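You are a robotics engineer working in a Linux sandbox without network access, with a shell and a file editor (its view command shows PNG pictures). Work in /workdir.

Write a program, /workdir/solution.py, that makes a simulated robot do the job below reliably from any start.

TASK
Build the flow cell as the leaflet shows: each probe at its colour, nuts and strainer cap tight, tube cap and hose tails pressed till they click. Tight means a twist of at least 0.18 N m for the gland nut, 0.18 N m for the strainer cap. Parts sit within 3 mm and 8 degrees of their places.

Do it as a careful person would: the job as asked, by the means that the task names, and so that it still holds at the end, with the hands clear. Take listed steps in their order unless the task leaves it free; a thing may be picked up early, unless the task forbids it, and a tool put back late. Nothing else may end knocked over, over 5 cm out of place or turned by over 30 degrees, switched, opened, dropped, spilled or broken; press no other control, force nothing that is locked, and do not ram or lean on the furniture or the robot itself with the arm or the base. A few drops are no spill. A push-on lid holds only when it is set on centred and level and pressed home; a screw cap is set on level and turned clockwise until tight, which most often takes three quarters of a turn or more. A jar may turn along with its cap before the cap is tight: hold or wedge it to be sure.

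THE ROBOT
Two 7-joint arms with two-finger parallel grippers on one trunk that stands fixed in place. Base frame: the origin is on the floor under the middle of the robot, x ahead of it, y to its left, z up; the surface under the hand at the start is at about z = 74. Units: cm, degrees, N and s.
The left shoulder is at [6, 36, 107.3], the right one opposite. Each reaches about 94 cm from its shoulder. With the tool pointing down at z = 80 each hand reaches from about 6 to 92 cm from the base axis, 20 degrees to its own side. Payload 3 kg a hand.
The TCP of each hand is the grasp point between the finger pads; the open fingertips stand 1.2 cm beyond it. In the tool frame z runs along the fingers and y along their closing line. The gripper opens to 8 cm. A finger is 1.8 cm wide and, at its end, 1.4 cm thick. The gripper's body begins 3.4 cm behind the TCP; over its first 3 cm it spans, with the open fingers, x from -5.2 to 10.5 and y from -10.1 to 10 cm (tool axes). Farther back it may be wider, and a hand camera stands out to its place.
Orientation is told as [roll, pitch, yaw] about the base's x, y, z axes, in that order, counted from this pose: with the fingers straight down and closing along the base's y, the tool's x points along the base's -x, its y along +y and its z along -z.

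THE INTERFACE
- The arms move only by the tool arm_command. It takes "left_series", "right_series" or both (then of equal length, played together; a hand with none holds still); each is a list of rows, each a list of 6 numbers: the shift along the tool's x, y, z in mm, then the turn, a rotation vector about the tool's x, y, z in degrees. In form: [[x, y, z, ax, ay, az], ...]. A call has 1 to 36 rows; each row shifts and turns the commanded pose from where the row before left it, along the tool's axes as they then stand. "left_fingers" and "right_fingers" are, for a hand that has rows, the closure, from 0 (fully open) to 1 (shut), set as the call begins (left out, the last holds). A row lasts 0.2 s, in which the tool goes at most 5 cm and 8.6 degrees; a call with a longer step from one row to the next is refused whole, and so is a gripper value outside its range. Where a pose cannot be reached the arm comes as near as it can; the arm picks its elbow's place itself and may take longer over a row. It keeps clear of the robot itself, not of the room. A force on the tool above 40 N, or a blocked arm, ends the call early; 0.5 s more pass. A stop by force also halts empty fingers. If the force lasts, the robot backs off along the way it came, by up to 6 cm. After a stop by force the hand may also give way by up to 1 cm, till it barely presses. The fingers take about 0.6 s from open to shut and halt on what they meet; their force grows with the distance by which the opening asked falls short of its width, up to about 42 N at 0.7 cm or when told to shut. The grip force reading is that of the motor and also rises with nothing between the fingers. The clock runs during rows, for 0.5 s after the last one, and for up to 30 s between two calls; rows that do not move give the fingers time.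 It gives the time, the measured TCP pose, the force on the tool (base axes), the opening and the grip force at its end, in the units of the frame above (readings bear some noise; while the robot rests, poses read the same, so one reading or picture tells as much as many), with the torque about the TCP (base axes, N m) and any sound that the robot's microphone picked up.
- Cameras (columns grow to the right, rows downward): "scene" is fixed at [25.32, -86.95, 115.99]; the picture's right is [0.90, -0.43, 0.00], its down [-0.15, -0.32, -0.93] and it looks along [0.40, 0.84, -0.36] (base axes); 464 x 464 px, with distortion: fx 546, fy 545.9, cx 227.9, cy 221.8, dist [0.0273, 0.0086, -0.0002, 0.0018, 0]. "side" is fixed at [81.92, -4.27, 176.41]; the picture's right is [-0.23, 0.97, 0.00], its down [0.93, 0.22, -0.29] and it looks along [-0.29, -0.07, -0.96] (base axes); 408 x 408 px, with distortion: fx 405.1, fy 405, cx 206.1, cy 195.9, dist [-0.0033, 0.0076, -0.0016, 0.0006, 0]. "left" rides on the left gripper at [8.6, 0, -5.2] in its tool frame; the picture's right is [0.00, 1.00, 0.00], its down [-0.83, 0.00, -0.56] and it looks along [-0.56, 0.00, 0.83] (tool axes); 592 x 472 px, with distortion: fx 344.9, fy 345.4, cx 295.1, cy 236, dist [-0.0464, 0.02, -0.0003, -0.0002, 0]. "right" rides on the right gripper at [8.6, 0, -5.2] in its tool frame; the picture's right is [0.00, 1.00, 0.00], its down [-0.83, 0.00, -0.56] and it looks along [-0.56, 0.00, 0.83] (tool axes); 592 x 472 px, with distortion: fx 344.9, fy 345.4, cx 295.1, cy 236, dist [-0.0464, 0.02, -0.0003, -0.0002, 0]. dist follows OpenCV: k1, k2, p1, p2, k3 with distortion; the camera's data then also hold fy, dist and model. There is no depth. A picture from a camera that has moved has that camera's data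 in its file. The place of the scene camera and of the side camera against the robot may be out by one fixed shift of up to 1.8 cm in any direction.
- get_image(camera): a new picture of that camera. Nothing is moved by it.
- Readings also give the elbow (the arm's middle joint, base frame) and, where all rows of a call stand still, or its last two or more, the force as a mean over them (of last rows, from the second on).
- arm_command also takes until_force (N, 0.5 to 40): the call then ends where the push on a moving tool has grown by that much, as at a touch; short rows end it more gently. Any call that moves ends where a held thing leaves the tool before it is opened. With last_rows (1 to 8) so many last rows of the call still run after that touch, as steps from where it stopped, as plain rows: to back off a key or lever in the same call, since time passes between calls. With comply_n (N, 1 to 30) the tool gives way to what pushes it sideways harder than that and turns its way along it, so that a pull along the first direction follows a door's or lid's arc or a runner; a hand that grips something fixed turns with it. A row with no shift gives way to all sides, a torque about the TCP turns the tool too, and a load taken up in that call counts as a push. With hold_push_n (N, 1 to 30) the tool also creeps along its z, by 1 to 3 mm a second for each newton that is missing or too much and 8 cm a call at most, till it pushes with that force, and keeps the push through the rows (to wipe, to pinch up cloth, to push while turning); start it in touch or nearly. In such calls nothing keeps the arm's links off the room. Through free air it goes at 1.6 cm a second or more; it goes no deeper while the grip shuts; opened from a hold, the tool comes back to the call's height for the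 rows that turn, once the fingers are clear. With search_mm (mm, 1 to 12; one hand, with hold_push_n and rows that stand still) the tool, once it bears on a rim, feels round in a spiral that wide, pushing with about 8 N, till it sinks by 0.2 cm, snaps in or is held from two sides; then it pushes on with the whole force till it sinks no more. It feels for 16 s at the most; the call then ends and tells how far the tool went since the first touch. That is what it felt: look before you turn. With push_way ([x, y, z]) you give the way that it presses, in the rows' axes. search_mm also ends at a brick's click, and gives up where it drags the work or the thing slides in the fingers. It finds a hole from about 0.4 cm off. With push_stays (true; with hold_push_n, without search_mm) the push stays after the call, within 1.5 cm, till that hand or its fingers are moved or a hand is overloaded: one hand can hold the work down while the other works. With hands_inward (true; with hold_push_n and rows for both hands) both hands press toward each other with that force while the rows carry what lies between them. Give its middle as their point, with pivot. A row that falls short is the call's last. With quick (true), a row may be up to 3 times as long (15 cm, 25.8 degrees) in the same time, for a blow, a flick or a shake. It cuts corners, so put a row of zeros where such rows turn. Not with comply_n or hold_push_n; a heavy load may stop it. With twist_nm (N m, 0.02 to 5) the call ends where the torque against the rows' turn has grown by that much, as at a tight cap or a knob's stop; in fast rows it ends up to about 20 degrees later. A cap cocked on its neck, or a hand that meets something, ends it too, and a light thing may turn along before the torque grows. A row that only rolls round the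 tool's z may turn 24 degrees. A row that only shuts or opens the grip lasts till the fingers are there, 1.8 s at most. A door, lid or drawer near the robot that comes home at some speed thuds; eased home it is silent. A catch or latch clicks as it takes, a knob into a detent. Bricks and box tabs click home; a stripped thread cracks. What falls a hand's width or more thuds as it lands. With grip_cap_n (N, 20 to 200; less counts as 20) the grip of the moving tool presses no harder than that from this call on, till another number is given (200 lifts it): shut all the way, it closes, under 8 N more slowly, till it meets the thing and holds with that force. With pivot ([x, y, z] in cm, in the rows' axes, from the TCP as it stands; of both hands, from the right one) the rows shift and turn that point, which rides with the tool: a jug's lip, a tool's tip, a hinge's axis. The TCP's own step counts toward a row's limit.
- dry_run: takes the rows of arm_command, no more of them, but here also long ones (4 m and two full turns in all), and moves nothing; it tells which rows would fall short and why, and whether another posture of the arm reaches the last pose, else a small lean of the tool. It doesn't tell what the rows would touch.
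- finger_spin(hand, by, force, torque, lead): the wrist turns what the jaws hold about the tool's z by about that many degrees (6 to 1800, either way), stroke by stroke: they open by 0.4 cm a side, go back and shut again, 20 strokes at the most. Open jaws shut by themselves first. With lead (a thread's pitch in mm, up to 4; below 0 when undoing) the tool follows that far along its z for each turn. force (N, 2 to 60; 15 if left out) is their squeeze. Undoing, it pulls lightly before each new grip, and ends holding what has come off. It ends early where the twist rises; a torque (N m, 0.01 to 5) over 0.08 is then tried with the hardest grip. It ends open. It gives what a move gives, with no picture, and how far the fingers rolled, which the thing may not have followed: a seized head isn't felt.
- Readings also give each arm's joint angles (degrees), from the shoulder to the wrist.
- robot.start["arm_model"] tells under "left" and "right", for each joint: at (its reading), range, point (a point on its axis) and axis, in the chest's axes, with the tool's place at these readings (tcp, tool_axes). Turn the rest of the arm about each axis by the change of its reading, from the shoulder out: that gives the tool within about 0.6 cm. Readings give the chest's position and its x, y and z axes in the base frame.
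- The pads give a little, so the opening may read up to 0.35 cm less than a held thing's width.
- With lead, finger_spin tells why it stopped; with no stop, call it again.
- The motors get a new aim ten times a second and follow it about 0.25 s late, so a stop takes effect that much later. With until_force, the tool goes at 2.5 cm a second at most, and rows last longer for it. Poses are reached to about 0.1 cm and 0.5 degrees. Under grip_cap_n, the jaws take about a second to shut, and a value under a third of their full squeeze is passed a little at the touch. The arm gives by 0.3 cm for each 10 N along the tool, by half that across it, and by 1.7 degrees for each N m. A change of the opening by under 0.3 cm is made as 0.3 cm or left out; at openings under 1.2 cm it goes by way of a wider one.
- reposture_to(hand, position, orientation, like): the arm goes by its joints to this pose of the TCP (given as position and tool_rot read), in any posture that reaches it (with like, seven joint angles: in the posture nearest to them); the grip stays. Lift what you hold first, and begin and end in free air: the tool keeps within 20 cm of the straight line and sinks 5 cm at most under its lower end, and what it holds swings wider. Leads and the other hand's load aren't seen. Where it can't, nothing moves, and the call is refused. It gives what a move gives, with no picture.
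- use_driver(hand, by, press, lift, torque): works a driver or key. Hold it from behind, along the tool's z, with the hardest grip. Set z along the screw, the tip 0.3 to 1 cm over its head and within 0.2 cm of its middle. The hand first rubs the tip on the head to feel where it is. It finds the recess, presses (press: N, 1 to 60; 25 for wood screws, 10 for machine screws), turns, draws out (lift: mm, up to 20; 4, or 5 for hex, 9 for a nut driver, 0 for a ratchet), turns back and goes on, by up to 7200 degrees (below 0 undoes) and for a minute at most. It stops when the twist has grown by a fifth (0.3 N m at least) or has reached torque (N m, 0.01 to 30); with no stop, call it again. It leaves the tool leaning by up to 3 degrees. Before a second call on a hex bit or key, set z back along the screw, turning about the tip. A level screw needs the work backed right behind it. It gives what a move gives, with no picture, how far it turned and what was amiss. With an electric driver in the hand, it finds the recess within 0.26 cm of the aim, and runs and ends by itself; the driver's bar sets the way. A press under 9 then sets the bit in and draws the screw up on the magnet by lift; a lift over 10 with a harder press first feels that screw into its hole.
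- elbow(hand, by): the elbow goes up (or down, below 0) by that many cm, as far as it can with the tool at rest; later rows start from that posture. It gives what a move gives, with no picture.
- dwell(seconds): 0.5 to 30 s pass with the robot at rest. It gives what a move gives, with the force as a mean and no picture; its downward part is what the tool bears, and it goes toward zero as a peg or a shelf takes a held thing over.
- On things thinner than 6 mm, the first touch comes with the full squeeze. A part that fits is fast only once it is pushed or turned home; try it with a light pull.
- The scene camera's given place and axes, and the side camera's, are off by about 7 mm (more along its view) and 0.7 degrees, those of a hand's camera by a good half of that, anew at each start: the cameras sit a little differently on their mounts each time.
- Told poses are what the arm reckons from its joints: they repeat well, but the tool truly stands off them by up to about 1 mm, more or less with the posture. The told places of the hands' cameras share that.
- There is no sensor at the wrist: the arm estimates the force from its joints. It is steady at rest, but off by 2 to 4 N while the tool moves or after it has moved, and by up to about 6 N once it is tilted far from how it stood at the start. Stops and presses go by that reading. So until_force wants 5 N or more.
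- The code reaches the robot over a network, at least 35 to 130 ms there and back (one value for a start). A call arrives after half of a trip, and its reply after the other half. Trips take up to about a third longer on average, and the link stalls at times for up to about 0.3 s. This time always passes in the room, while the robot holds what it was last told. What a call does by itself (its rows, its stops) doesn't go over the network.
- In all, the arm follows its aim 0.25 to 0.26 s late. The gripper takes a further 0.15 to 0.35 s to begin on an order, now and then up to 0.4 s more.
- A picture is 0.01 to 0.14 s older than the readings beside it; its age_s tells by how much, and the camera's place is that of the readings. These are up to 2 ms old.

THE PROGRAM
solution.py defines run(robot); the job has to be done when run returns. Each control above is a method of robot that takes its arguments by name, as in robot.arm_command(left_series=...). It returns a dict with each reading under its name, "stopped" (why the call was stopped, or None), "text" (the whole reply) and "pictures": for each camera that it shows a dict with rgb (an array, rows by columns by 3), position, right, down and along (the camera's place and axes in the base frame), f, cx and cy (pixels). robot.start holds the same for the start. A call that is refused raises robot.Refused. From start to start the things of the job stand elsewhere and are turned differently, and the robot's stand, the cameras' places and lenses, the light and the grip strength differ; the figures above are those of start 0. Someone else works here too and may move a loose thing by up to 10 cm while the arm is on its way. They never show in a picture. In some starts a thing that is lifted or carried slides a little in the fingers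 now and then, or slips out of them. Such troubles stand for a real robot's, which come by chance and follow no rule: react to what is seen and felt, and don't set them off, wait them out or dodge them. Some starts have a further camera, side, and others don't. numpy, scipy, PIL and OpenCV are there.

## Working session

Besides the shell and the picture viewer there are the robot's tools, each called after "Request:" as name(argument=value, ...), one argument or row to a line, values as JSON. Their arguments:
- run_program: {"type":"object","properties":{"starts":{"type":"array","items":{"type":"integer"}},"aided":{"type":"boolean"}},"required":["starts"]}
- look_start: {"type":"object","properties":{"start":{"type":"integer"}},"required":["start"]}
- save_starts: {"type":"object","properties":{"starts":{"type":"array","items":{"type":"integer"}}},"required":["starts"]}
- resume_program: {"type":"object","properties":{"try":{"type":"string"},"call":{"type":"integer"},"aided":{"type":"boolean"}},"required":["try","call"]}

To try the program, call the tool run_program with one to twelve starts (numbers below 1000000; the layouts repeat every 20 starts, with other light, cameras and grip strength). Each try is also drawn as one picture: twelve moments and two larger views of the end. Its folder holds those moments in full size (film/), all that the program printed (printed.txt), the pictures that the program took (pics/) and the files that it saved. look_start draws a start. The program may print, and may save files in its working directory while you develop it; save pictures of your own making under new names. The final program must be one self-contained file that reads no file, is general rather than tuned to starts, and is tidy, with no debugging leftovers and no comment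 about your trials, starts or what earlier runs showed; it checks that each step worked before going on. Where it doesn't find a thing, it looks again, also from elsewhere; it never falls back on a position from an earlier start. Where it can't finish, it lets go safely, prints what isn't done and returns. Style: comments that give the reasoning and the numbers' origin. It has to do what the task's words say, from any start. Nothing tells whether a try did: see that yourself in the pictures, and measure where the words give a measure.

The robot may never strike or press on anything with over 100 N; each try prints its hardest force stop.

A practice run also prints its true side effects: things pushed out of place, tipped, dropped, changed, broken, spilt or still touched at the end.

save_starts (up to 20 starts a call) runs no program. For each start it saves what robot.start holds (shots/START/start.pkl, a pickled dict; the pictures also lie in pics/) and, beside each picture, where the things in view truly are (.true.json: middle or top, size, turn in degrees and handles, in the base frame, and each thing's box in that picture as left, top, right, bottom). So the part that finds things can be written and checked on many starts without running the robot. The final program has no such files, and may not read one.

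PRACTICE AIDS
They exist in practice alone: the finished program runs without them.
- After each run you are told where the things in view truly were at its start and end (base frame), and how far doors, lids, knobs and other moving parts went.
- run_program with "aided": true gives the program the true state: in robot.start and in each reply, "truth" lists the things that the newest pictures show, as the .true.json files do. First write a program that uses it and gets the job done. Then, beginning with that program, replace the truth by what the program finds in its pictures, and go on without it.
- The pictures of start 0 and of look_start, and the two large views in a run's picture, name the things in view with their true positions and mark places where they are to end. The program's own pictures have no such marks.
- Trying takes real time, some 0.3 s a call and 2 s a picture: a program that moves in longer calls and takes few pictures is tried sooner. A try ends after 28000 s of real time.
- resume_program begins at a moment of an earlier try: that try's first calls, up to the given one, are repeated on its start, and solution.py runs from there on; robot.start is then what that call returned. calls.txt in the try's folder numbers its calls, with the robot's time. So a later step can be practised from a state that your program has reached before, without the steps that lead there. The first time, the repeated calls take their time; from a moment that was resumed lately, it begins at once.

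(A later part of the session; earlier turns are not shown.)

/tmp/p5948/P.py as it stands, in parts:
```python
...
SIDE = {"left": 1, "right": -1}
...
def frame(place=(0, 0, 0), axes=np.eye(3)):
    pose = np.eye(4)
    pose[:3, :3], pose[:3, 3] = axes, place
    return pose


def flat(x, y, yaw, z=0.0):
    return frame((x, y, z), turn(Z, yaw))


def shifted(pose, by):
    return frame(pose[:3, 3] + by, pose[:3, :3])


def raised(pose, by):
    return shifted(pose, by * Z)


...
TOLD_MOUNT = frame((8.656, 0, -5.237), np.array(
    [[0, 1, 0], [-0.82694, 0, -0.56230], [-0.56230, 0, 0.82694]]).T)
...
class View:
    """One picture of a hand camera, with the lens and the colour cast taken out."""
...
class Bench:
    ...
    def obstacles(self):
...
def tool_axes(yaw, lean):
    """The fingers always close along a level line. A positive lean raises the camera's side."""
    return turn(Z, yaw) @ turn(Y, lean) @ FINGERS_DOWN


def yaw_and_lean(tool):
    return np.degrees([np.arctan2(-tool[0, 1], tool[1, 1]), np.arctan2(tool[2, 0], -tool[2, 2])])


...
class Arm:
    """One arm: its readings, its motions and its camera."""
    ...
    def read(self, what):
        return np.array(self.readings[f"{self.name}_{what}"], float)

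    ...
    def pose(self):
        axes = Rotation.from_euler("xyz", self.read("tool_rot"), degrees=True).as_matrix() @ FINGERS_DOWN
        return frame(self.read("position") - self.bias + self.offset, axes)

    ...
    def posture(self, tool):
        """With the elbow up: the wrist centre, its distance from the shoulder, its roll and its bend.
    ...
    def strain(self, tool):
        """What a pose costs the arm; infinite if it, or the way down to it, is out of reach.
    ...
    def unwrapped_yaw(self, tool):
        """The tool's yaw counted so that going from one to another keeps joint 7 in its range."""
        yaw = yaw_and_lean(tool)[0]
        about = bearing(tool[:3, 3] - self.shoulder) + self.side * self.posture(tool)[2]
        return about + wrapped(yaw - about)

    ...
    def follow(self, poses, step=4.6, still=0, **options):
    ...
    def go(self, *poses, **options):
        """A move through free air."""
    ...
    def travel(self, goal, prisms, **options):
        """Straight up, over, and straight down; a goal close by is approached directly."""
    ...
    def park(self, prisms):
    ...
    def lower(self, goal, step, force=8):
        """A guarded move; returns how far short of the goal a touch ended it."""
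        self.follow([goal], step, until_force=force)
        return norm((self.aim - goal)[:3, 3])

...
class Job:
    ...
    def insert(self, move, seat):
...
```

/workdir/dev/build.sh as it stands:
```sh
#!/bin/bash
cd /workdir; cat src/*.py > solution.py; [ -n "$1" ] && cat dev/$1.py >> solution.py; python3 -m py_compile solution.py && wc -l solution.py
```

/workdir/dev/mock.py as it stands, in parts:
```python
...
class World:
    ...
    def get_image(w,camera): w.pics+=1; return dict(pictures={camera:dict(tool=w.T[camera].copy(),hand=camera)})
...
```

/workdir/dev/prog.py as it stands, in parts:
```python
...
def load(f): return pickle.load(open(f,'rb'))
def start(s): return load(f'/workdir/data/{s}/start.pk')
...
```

```bash
cd /workdir; cat dev/replay.py dev/t24.py dev/lg.sh dev/logs.py; grep -n "out of reach" runs/011_start6{3,4}/printed.txt | head
```

```text
from prog import *
import json,glob,functools
from PIL import Image
KN={k.name:k for k in KINDS}
@functools.lru_cache(None)
def index(run):
    out=[]
    for f in sorted(glob.glob(f'/workdir/runs/{run}/pics/*.json')):
        if 'true' in f: continue
        j=json.load(open(f)); out.append((f[:-5]+'.png',np.array(j['position']),j))
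    return out
def pp(t): return None if t is None else Part(KN[t[0]],t[1],None,t[2])
def look(run,n):
    d=load(f'/workdir/runs/{run}/look{n:04d}.pk'); pic=dict(d['pic'])
    ns=sorted(int(f[-7:-3]) for f in glob.glob(f'/workdir/runs/{run}/look*.pk'))
    I=[e for e in index(run) if not e[0].split('/')[-1].startswith('000')]
    e=I[ns.index(n)] if len(I)==len(ns) else min(I,key=lambda e:norm(e[1]-pic['position']))
    assert norm(e[1]-pic['position'])<.03
    pic['rgb']=np.array(Image.open(e[0]).convert('RGB'))
    v=View(pic,d['mount'],d['gap'],d['offset']); v.truth=d['truth']; v.hand=d['hand']; v.held=pp(d['held']); v.file=e[0]
    seats=leaflet_steps(['blue','yellow','red']); v.seats=seats
    v.bench=Bench(d['block'],d['leaflet'],d['trays'],[pp(t) for t in d['loose']],{seats[k]:pp(t) for k,t in d['fitted'].items()})
    return v
def crop(v,point,half=70,scale=3,items=(),gain=1.2):
    im=draw(v,items,scale,gain,mask=False); c=(v.project(np.array([point]))[0]*scale).astype(int); h=int(half*scale)
    im=cv2.copyMakeBorder(im,h,h,h,h,cv2.BORDER_CONSTANT); c=np.clip(c,0,np.array(im.shape[1::-1])-2*h)
    return im[c[1]:c[1]+2*h,c[0]:c[0]+2*h].copy()
def sheet(ims,name,cols=4,labels=None):
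    ims=[i.copy() for i in ims]
    for k,i in enumerate(ims):
        if labels: cv2.putText(i,str(labels[k]),(5,18),0,.55,(0,255,255),2)
    ims+=[0*ims[0]]*(-len(ims)%cols)
    cv2.imwrite(f'/workdir/v/{name}.png',np.vstack([np.hstack(ims[k:k+cols]) for k in range(0,len(ims),cols)]))
from replay import *
R=sys.argv[1]; ims=[];L=[]
for n in map(int,sys.argv[2:]):
    v=look(R,n); items=[]; p=moved(v.tool,(0,0,2.5))
    if v.held:
        h=refit_held(v,v.held); items=[(h.outline,v.tool@h.pose)]; p=moved(v.tool,h.middle)
    ims.append(crop(v,p,110,2,items)); L.append(n)
sheet(ims,'a',4,L)
#!/bin/bash
# lg.sh run from to
awk -v a=$2 -v b=$3 '$1>=a && $1<=b' /workdir/runs/$1/log.txt | sed "s/left_fingers/lf/; s/right_fingers/rf/; s/99999[0-9]*//; s/0000000[0-9]*//; s/stopped in row/STOP/; s/the force on the tool changed by as much as was asked.*/touch/; s/(left hand): //; s/(right hand): //; s/'//g; s/until_force/uf/; s/grip_cap_n/cap/; s/  */ /g" | cut -c1-${4:-170}
import re,numpy as np,glob
def parse(f):
    out=[]
    for l in open(f):
        m=re.match(r'\s*(\d+)\s+([\d.]+)\s+([lr]) (\d+) (\{.*?\})?\s*\[(.*?)\] \[(.*?)\] F \[(.*?)\] T (\S+) g (\S+) (\S+)(.*)',l)
        if m:
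            v=lambda k:np.array(m[k].split(),float)
            out.append(dict(n=int(m[1]),t=float(m[2]),h=m[3],rows=int(m[4]),opt=m[5] or '',p=v(6),r=v(7),F=v(8),T=float(m[9]),g=float(m[10]),rest=m[12].strip(),kind='move'))
        elif ' look ' in l:
            m=re.match(r'\s*(\d+)\s+([\d.]+)\s+look (\w+) \[(.*?)\]',l); out.append(dict(n=int(m[1]),kind='look',h=m[3][0],p=np.array(m[4].split(),float)))
        else: out.append(dict(kind='other',text=l,h=None,n=int(l.split()[0])))
    return out
runs/011_start63/printed.txt:5:At the hose tail at the out port: the left hand was stopped on its way (out of reach)
runs/011_start63/printed.txt:6:At the hose tail at the out port: the left hand was stopped on its way (out of reach)
runs/011_start63/printed.txt:7:At the hose tail at the out port: the left hand was stopped on its way (out of reach)
runs/011_start63/printed.txt:8:At the hose tail at the out port: the left hand was stopped on its way (out of reach)
runs/011_start64/printed.txt:11:At the hose tail at the out port: the left hand was stopped on its way (out of reach)
runs/011_start64/printed.txt:12:At the hose tail at the out port: the left hand was stopped on its way (out of reach)
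runs/011_start64/printed.txt:13:At the hose tail at the out port: the left hand was stopped on its way (out of reach)
```

```bash
cd /workdir; grep -n "OUT-OF-REACH" runs/011_start6*/log.txt | cut -c1-200 | head -40; head -5 runs/011_start63/calls.txt; n=$(grep -m1 "OUT-OF-REACH" runs/011_start63/log.txt | awk '{print $1}'); dev/lg.sh 011_start63 $((n-22)) $((n+4)) 200; sed -n "$((n-2)),$((n+2))p" runs/011_start63/calls.txt | cut -c1-600
```

```text
runs/011_start63/log.txt:783: 529  807.5     l 12  [ 63.33 -12.19  93.96] [  0.  -30.8 -25.1] F [-0.7 -2.1 -0.8] T -0.01 g 0.8 32.8   OUT-OF-REACH
runs/011_start63/log.txt:784: 530  808.4     l 4  [ 63.32 -12.24  93.95] [  0.  -30.7 -25.1] F [-1.2 -1.2 -0.5] T -0.05 g 0.8 33.2   OUT-OF-REACH
runs/011_start63/log.txt:791: 534  811.2     l 4  [ 63.32 -12.24  93.95] [  0.  -30.7 -25.1] F [-1.1 -1.  -0.5] T -0.06 g 0.8 33.1   OUT-OF-REACH
runs/011_start63/log.txt:792: 535  812.0     l 4  [ 63.32 -12.24  93.95] [  0.  -30.7 -25.1] F [-1.1 -1.  -0.6] T -0.05 g 0.8 32.6   OUT-OF-REACH
runs/011_start63/log.txt:799: 539  814.8     l 2  [ 63.32 -12.24  93.95] [  0.  -30.7 -25.1] F [-1.1 -0.9 -0.6] T -0.05 g 0.8 32.5   OUT-OF-REACH
runs/011_start63/log.txt:800: 540  815.5     l 2  [ 63.32 -12.24  93.95] [  0.  -30.7 -25.1] F [-0.9 -0.9 -0.5] T -0.06 g 0.8 32.9   OUT-OF-REACH
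runs/011_start63/log.txt:807: 544  818.4     l 4  [ 63.32 -12.24  93.95] [  0.  -30.7 -25.1] F [-1.  -1.  -0.5] T -0.07 g 0.8 32.9   OUT-OF-REACH
runs/011_start63/log.txt:808: 545  819.1     l 4  [ 63.32 -12.24  93.95] [  0.  -30.7 -25.1] F [-1.1 -0.8 -0.6] T -0.05 g 0.8 33.2   OUT-OF-REACH
runs/011_start64/log.txt:973: 647 1071.6     l 12  [ 60.74 -12.88  93.84] [  0.2 -31.3 -22.5] F [-0.9  0.8 -1. ] T -0.18 g 0.8 41.3   OUT-OF-REACH
runs/011_start64/log.txt:974: 648 1072.4     l 3  [ 60.74 -12.89  93.85] [  0.1 -31.3 -22.6] F [-0.9  0.5 -1.3] T -0.18 g 0.8 40.4   OUT-OF-REACH
runs/011_start64/log.txt:981: 652 1075.4     l 4  [ 60.74 -12.89  93.85] [  0.1 -31.3 -22.6] F [-1.1  0.8 -1.1] T -0.19 g 0.8 41.8   OUT-OF-REACH
runs/011_start64/log.txt:982: 653 1076.2     l 3  [ 60.74 -12.89  93.85] [  0.1 -31.3 -22.6] F [-0.8  0.5 -1. ] T -0.17 g 0.8 40.9   OUT-OF-REACH
runs/011_start64/log.txt:989: 657 1079.2     l 4  [ 60.74 -12.88  93.85] [  0.1 -31.3 -22.6] F [-0.9  0.6 -1.2] T -0.19 g 0.8 40.8   OUT-OF-REACH
runs/011_start64/log.txt:990: 658 1079.9     l 4  [ 60.74 -12.89  93.85] [  0.1 -31.3 -22.6] F [-1.   0.5 -1. ] T -0.18 g 0.8 40.8   OUT-OF-REACH
1 3.0 s arm_command
2 5.1 s arm_command
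3 5.2 s get_image
4 8.2 s arm_command
5 8.2 s get_image
 507 768.6 look right [ 61.36 -27.37 81.46]
 507 768.6 = relocate <hose tail [ 60.77 -29.09 75.33] ax[0.33 0.94 0.06] sh0.81>
 508 770.6 r 2 [ 61.29 -27.41 88.75] [-0.1 22.4 70.5] F [ 0.3 0.3 -0.4] T -0.17 g 2.45 0.0 
 509 772.1 r 2 {rf: 0.625} [ 61.65 -27.75 88.6 ] [ 0. 8.5 70.4] F [-1. -1. -0.4] T -0.03 g 2.96 0.1 
 510 773.4 r 4 {rf: 0.625} [ 61.49 -27.75 79.43] [ 0.1 8.5 70.4] F [-0.2 0.2 0.9] T -0.03 g 2.96 0.0 
 511 775.6 r 8 {uf: 10} [ 61.58 -27.77 75.96] [ 0.1 8.5 70.4] F [ 0.4 -0.6 0.6] T 0.02 g 2.96 0.0 
 511 775.6 = lower 0.00
 512 776.7 r 1 {cap: 200, rf: 1.0} [ 61.57 -27.76 75.95] [ 0.1 8.5 70.4] F [0.2 0.1 0.9] T 0.02 g 1.69 33.4 
 513 778.8 r 7 [ 61.58 -27.75 88.83] [ 0.1 8.4 70.4] F [ 0.6 -0.9 -1.1] T -0.1 g 1.69 32.5 
 514 779.8 r 2 [ 61.57 -27.76 88.75] [ 0.1 8.5 70.4] F [ 0.3 -1.1 -0.8] T -0.08 g 1.69 32.2 
 515 779.8 look right [ 61.65 -27.73 88.79]
 515 779.8 = refit_held <hose tail [1.45 0. 0.75] ax[-0.98 0. -0.2 ] sh0.49>
 515 779.8 >> hand_over right [10.5 left [ 56. 1.78 101.02] [-90. -51.] gap2.3]
 516 782.5 r 10 [56. 0.06 98.87] [ 0.3 -51.3 89.7] F [ 0.7 -1.2 1.8] T 0.1 g 1.69 32.5 
 517 782.5 look right [56.07 0.08 98.92]
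 517 782.5 = refit_held <hose tail [1.46 0.01 0.72] ax[-0.98 0. -0.18] sh0.47>
 518 785.8 l 13 {lf: 0.7125} [ 55.92 11.43 108.2 ] [ 0. -51.5 -89.9] F [ 0.1 -1.5 0.6] T -0.06 g 2.13 0.1 
 519 787.6 l 6 [ 55.97 4.82 102.92] [ 0. -51.6 -89.7] F [-0.3 -1.6 0.8] T 0.01 g 2.13 0.1 
 520 787.6 look left [ 56.06 4.72 103.08]
 521 790.0 l 9 {uf: 8} [ 56.07 2.04 100.84] [ 0. -51.6 -90.2] F [-0.4 -1.4 0.7] T -0.02 g 2.13 0.1 
 521 790.0 = lower 0.00
 522 791.1 l 1 {cap: 200, lf: 1.0} [ 56.09 2.05 100.85] [ -0.1 -51.6 -90.1] F [ 0.2 -1.9 1. ] T -0.02 g 0.82 32.5 
 523 792.1 r 1 {rf: 0.60375} [55.99 0. 98.88] [ 0.1 -51.2 89.9] F [ 1.3 -0.9 2.4] T 0.18 g 3.17 0.0 
 524 793.6 r 5 [ 55.96 -7.02 104.58] [ 0.2 -51.2 89.9] F [2.1 0.1 1.1] T 0.18 g 3.17 0.1 
 525 797.0 r 13 [ 53.85 -54.06 101.16] [-0.1 -0.1 -0.1] F [ 0. -0.5 0.1] T -0.04 g 3.17 0.0 
 526 801.2 reposture_to
 527 802.1 l 2 [ 56.09 2.05 100.84] [ 0. -51.6 -90.2] F [ 0.1 -2.7 -0.5] T -0.26 g 0.8 32.5 
 528 802.1 look left [ 56.17 1.94 101. ]
 528 802.1 = refit_held <hose tail [ 1.35 -0.01 3.95] ax[-0.38 0. -0.92] sh0.65>
 528 802.1 >> insert [3.3 left [ 66.15 -18.1 80.32] [ -0. -22.] gap2.1] the hose tail at the out port
 529 807.5 l 12 [ 63.33 -12.19 93.96] [ 0. -30.8 -25.1] F [-0.7 -2.1 -0.8] T -0.01 g 0.8 32.8 OUT-OF-REACH
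 530 808.4 l 4 [ 63.32 -12.24 93.95] [ 0. -30.7 -25.1] F [-1.2 -1.2 -0.5] T -0.05 g 0.8 33.2 OUT-OF-REACH
 531 809.3 l 2 [ 63.32 -12.24 93.95] [ 0. -30.7 -25.1] F [-1.2 -1. -0.5] T -0.03 g 0.8 33.3 
 531 809.3 !! insert the left hand was stopped on its way (out of reach)
 532 810.3 l 2 [ 63.32 -12.24 93.95] [ 0. -30.7 -25.1] F [-1.1 -1. -0.5] T -0.04 g 0.8 32.9 
 533 810.3 look left [ 63.4 -12.36 94.11]
 533 810.3 = refit_held <hose tail [ 1.26 -0. 4.09] ax[-0.36 0. -0.93] sh0.64>
 533 810.3 >> insert [3.8 left [ 66.13 -18.1 80.42] [ -0. -21.] gap2.1] the hose tail at the out port
527 802.1 s arm_command
528 802.2 s get_image
529 807.5 s arm_command
530 808.4 s arm_command
531 809.3 s arm_command
```

```bash
cd /workdir/dev; cat prog.py | head -60; cat > /tmp/a.py <<'E'
import sys; sys.path.insert(0,'/workdir/dev')
from prog import *
r={'left_joint angles':[0]*7,'left_position':[0,0,0],'left_tool_rot':[0,0,0]}
a=Arm(None,'left',r)
for p,y,l in [((56.09,2.05,100.84),-90,-51.6),((63.3,-12.2,93.96),-25,-30.8),((60.74,-12.9,93.85),-22.5,-31.3),((66.15,-18.1,80.3),0,-22),((66.15,-18.1,92),0,-22)]:
    t=frame(p,tool_axes(y,l)); print(p,y,l,a.posture(t),a.strain(t),a.unwrapped_yaw(t))
E
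python3 /tmp/a.py; python3 - <<'E'
import pickle,glob
d=pickle.load(open('/workdir/shots/20/start.pkl','rb'))
import pprint; pprint.pprint(d['arm_model']['left'])
E
```

```text
"""loads src/*.py into one module P"""
import glob,types,sys,pickle,time,numpy as np,cv2
sys.path.insert(0,'/workdir/dev')
from mont import mont
src=''.join(open(f).read() for f in sorted(glob.glob('/workdir/src/*.py')))
import os; os.makedirs(f'/tmp/p{os.getpid()}',exist_ok=True); open(f'/tmp/p{os.getpid()}/P.py','w').write(src); sys.path.insert(0,f'/tmp/p{os.getpid()}'); sys.dont_write_bytecode=True
import P
from P import *
np.set_printoptions(precision=2,suppress=True,linewidth=190)
def load(f): return pickle.load(open(f,'rb'))
def start(s): return load(f'/workdir/data/{s}/start.pk')
def view(f,mount=TOLD_MOUNT):
    d=load(f); h='left' if 'left' in f.split('/')[-1] else 'right' if 'right' in f.split('/')[-1] else None
    if h is None: h=min(('left','right'),key=lambda h:norm(np.array(d['last'][h+'_position'])-d['pic']['position']))
    v=View(d['pic'],mount,d['last'][h+'_finger_gap']); v.truth=d.get('truth'); v.hand=h; return v
def draw(v,items,scale=1.5,gain=1.2,mask=True):
    im=np.clip(v.rgb[:,:,::-1]*gain,0,255).astype(np.uint8)
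    if mask: im[v.free==0]=im[v.free==0]//2+np.uint8([40,0,0])
    im=cv2.resize(im,None,fx=scale,fy=scale,interpolation=cv2.INTER_CUBIC)
    for outline,pose,*c in items:
        ic=v.to_camera@pose
        for mark,pts,n in traced(outline,ic):
            for p in v.lens(moved(ic,pts)):
                if abs(p).max()<5000: cv2.circle(im,tuple((((p+.5)*scale-.5)*16).astype(int)),14,c[0] if c else (0,255,0),-1,cv2.LINE_AA,4)
    return im
NAMES={'probe seal':SEAL,'acidity probe':PROBES['blue'],'oxygen probe':PROBES['yellow'],'conductivity probe':PROBES['red'],'gland nut':NUT,'strainer screen':SCREEN,'strainer cap':CAP,'sight tube':TUBE,'meter float':FLOAT,'tube cap':LID,'hose tail':TAIL}
WANT={'left':{SEAL:3,NUT:3,**{k:1 for k in PROBES.values()}},'right':{SCREEN:1,CAP:1,TUBE:1,FLOAT:1,LID:1,TAIL:2}}
def bench_of(s):
    cal=load('/workdir/dev/cal.pkl'); T={**load('/workdir/dev/trays20.pkl'),**load('/workdir/dev/trays30.pkl')}
    return Bench(flat(*cal[s,'left'][1][:3]),flat(*T[s,'leftL']),{h:flat(*T[s,h]) for h in SIDE})
def state(p): return 'U' if p.upright else 'L' if p.lying else 'I'
(56.09, 2.05, 100.84) -90 -51.6 (array([ 47.62,  16.78, 115.58]), 46.58742107880558, np.float64(-105.82498687934971), np.float64(51.92276208538248)) 0.42912493439674854 -89.99999999999997
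(63.3, -12.2, 93.96) -25 -30.8 (array([ 49.41,  -1.14, 107.77]), 57.13159738547909, np.float64(28.17693085990129), np.float64(28.05688597063551)) 0.35986521909614705 -25.000000000000007
(60.74, -12.9, 93.85) -22.5 -31.3 (array([ 47.25,  -1.61, 107.87]), 55.83013917497666, np.float64(36.74667432002468), np.float64(27.629098967331373)) 0.4342108708305953 -22.5
(66.15, -18.1, 80.3) 0 -22 (array([ 53.79, -10.84,  97.63]), 67.60862426244884, np.float64(55.6150582355657), np.float64(49.27079617110959)) 0.6970375339966945 7.105427357601002e-15
(66.15, -18.1, 92) 0 -22 (array([ 53.44, -11.11, 109.19]), 66.88356452789193, np.float64(52.60853098976611), np.float64(57.295024504647664)) 0.598888749062582 7.105427357601002e-15Traceback (most recent call last):
  File "<stdin>", line 2, in <module>
FileNotFoundError: [Errno 2] No such file or directory: '/workdir/shots/20/start.pkl'
```

```bash
cd /workdir; python3 - <<'E'
import pickle,glob
d=pickle.load(open('/workdir/data/20/start.pk','rb'))
import pprint; pprint.pprint(d['arm_model']['left'],width=200)
E
cat dev/e7.py | head -70; ls runs
```

```text
{'at': [13.83, -8.09, 4.9, 133.23, 0.86, 54.97, 18.22],
 'axis': [[0.0, 0.0, -1.0], [0.239, 0.971, 0.0], [0.1366, -0.0336, -0.9901], [0.3202, 0.9473, 0.012], [-0.7766, 0.2552, 0.576], [0.312, 0.9501, -0.0003], [0.0024, -0.0005, 1.0]],
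 'point': [[6.0, 36.0, 0.0], [6.0, 36.0, 0.0], [1.68, 37.06, 31.29], [9.42, 34.43, 32.44], [43.72, 23.03, 17.07], [43.72, 23.03, 17.07], [52.05, 20.29, 6.35]],
 'range': [[-164.0, 164.0], [-99.0, 99.0], [-164.0, 164.0], [6.0, 174.0], [-164.0, 164.0], [-33.0, 179.0], [-209.0, 119.0]],
 'slides': [False, False, False, False, False, False, False],
 'tcp': [52.03, 20.3, -3.65],
 'tool_axes': [[-1.0, -0.0008, 0.0024], [-0.0008, 1.0, 0.0005], [-0.0024, 0.0005, -1.0]]}

import os, pickle
def run(robot):
    start=int(os.getcwd().split('start')[-1]); rng=np.random.default_rng(start)
    R=dict(robot.start); arms={h:Arm(robot,h,R) for h in SIDE}; B=Bench(leaflet=flat(77,0,0)); pr=B.obstacles()
    for a in arms.values(): a.travel(a.home,pr)
    a=arms['left' if start%2 else 'right']; log=[]; dry=[]
    def rnd(z):
        while True:
            p=np.array([rng.uniform(47,73),a.side*rng.uniform(-22,54),z]); lean=rng.choice([0,0,12,-12,24,-24,46,46]); t=frame(p,tool_axes(rng.uniform(-180,180),lean))
            w,span,roll,bend=a.posture(t)
            if span<(71.5 if z>80 else 73) and (z<80 or -200<roll<110): return t
    for k in range(90):
        g=rnd(76); top=raised(g,14); y0,l0=a.unwrapped_yaw(a.aim),0; y1,l1=a.unwrapped_yaw(g),yaw_and_lean(g)[1]
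        poses=[frame(p[:3],tool_axes(*p[3:])) for p in np.linspace((*a.aim[:3,3],y0,l0),(*top[:3,3],y1,l1),5)[1:]]+[g]
        rows=[]; at=a.aim
        for p in poses:
            rows.append([*map(float,10*(p[:3,3]-at[:3,3])@at[:3,:3]),*map(float,Rotation.from_matrix(at[:3,:3].T@p[:3,:3]).as_rotvec(degrees=True))]); at=p
        o=robot.dry_run(**{a.name+'_series':rows}); dry.append((g,o['text']))
    pickle.dump(dry,open('dry.pk','wb'))
    for k in range(22):
        g=a.lifted(rnd(87),pr); t0=R['time_s']
        try: a.travel(g,pr); msg=''
        except Failed as e: msg=str(e)[:150]
        log.append((g,a.pose,a.read('joint angles'),a.read('elbow'),msg,R['text'],a.read('ft_force'),R['time_s']-t0))
        j=a.read('joint angles')
        if msg or abs(j[0])>110 or abs(j[2])>100:
            try:
                R.update(robot.reposture_to(hand=a.name,position=list(map(float,a.home[:3,3])),orientation=[0,0,0],like=list(map(float,a.home_joints)))); a.aim=a.pose
                print(k,'repost',msg,j,a.read('joint angles'),R['time_s']-t0)
            except robot.Refused as e: print('refused',e)
    pickle.dump(log,open('log.pk','wb'))
002_start0
003_start2
004_start1
004_start3
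004_start5
004_start7
005_start4
006_start11
006_start17
006_start2
007_start41
007_start42
007_start43
007_start44
007_start46
007_start47
007_start48
007_start49
007_start50
007_start55
008_start20
008_start21
008_start22
008_start23
008_start24
008_start25
008_start26
008_start27
008_start28
008_start29
008_start41
008_start44
009_start30
009_start31
009_start32
009_start33
009_start34
009_start35
009_start36
009_start37
009_start38
009_start39
010_start56
010_start57
010_start58
010_start59
010_start60
010_start61
011_start62
011_start63
011_start64
011_start65
011_start67
011_start69
```

```bash
cd /workdir; cat > dev/e8.py <<'E'

import os, pickle
np.set_printoptions(precision=2, suppress=True, linewidth=200)
def eased(a, tool):
    yaw, lean = yaw_and_lean(tool)
    while a.posture(tool)[3] < 40 and abs(lean) > 3:
        lean *= 0.85; tool = frame(tool[:3, 3], tool_axes(yaw, lean))
    return tool
def run(robot):
    start=int(os.getcwd().split('start')[-1]); rng=np.random.default_rng(start)
    R=dict(robot.start); arms={h:Arm(robot,h,R) for h in SIDE}; B=Bench(leaflet=flat(77,0,0)); pr=B.obstacles()
    for a in arms.values(): a.travel(a.home,pr)
    def exact(a):
        pic=robot.get_image(camera=a.name)['pictures'][a.name]
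        return View(pic,TOLD_MOUNT,a.gap).tool
    def say(a,w): print(w,a.pose[:3,3],yaw_and_lean(a.pose),a.read('joint angles'),a.read('elbow'),'F',a.read('ft_force'),round(R['time_s']))
    if start in (70,71):
        for h in SIDE:
            a=arms[h]; s=a.side
            for lean0,goal in ((-51.6,((66.15,-18.1*s,84+6),0,-22)),(-59,((63,-18.1*s,84+6),0,-22))):
                if start==71:
                    old=Arm.within_reach; a.within_reach=lambda t,a=a,old=old: old(a,eased(a,t))
                t=frame((56.07,2.05*s,100.84),tool_axes(-90*s,lean0))
                a.travel(t@frame(-12*Z),pr); a.go(t,step=2.5,still=2); say(a,'meet')
                try: a.travel(frame(goal[0],tool_axes(*goal[1:])),pr,still=2); say(a,'there')
                except Failed as e:
                    say(a,'FAILED'); print(R['text'][:700])
                    try:
                        a.park(pr); say(a,'parked'); a.travel(frame(goal[0],tool_axes(*goal[1:])),pr,still=2); say(a,'there again')
                    except Failed as e: say(a,'FAILED again'); print(R['text'][:700])
                try: a.park(pr); say(a,'parked')
                except Failed as e: say(a,'FAILED park'); print(R['text'][:700])
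        return
    a=arms['left' if start%2 else 'right']
    # does a picture reset the commanded pose?
    t=frame((50,58*a.side,78),tool_axes(0,0)); a.travel(t,pr,gap=0,grip_cap_n=20); a.lower(raised(t,-4),0.2); say(a,'touch')
    a.follow([raised(a.aim,-0.4)],still=2); say(a,'pressed'); a.follow([],still=2); say(a,'still')
    print('aim',a.aim[:3,3],'exact',exact(a)[:3,3]); a.follow([],still=2); say(a,'after picture'); print(exact(a)[:3,3]); a.follow([],still=2); say(a,'after picture')
    a.go(raised(a.aim,6)); log=[]
    for k in range(7):
        while True:
            g=frame((rng.uniform(52,68),a.side*rng.uniform(-14,18),89),tool_axes(rng.uniform(-180,180),rng.choice([0,0,12,-12])))
            if a.strain(g)<2: break
        a.travel(raised(g,2.5),pr,still=2); rec=[('high',a.aim,exact(a))]
        g=shifted(g,rng.normal(0,.1,3)*(1,1,0)); a.go(raised(g,.45),still=2); rec.append(('low',a.aim,exact(a)))
        a.go(still=3); rec.append(('rest',a.aim,exact(a)))
        for j in range(2):
            g=shifted(g,rng.normal(0,.07,3)*(1,1,0)); a.go(raised(g,1.2)); a.go(raised(g,.45),still=2); rec.append(('again',a.aim,exact(a)))
        a.lower(raised(g,-.1),.25); rec.append(('entry',a.aim,exact(a)))
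        a.lower(raised(g,-1),.25); rec.append(('in',a.aim,exact(a)))
        log.append(rec)
        for w,p,q in rec: print(k,w,(q-p)[:3,3],Rotation.from_matrix(q[:3,:3]@p[:3,:3].T).as_rotvec(degrees=True))
    pickle.dump(log,open('log.pk','wb'))
E
dev/build.sh e8
```

```text
2153 solution.py
```

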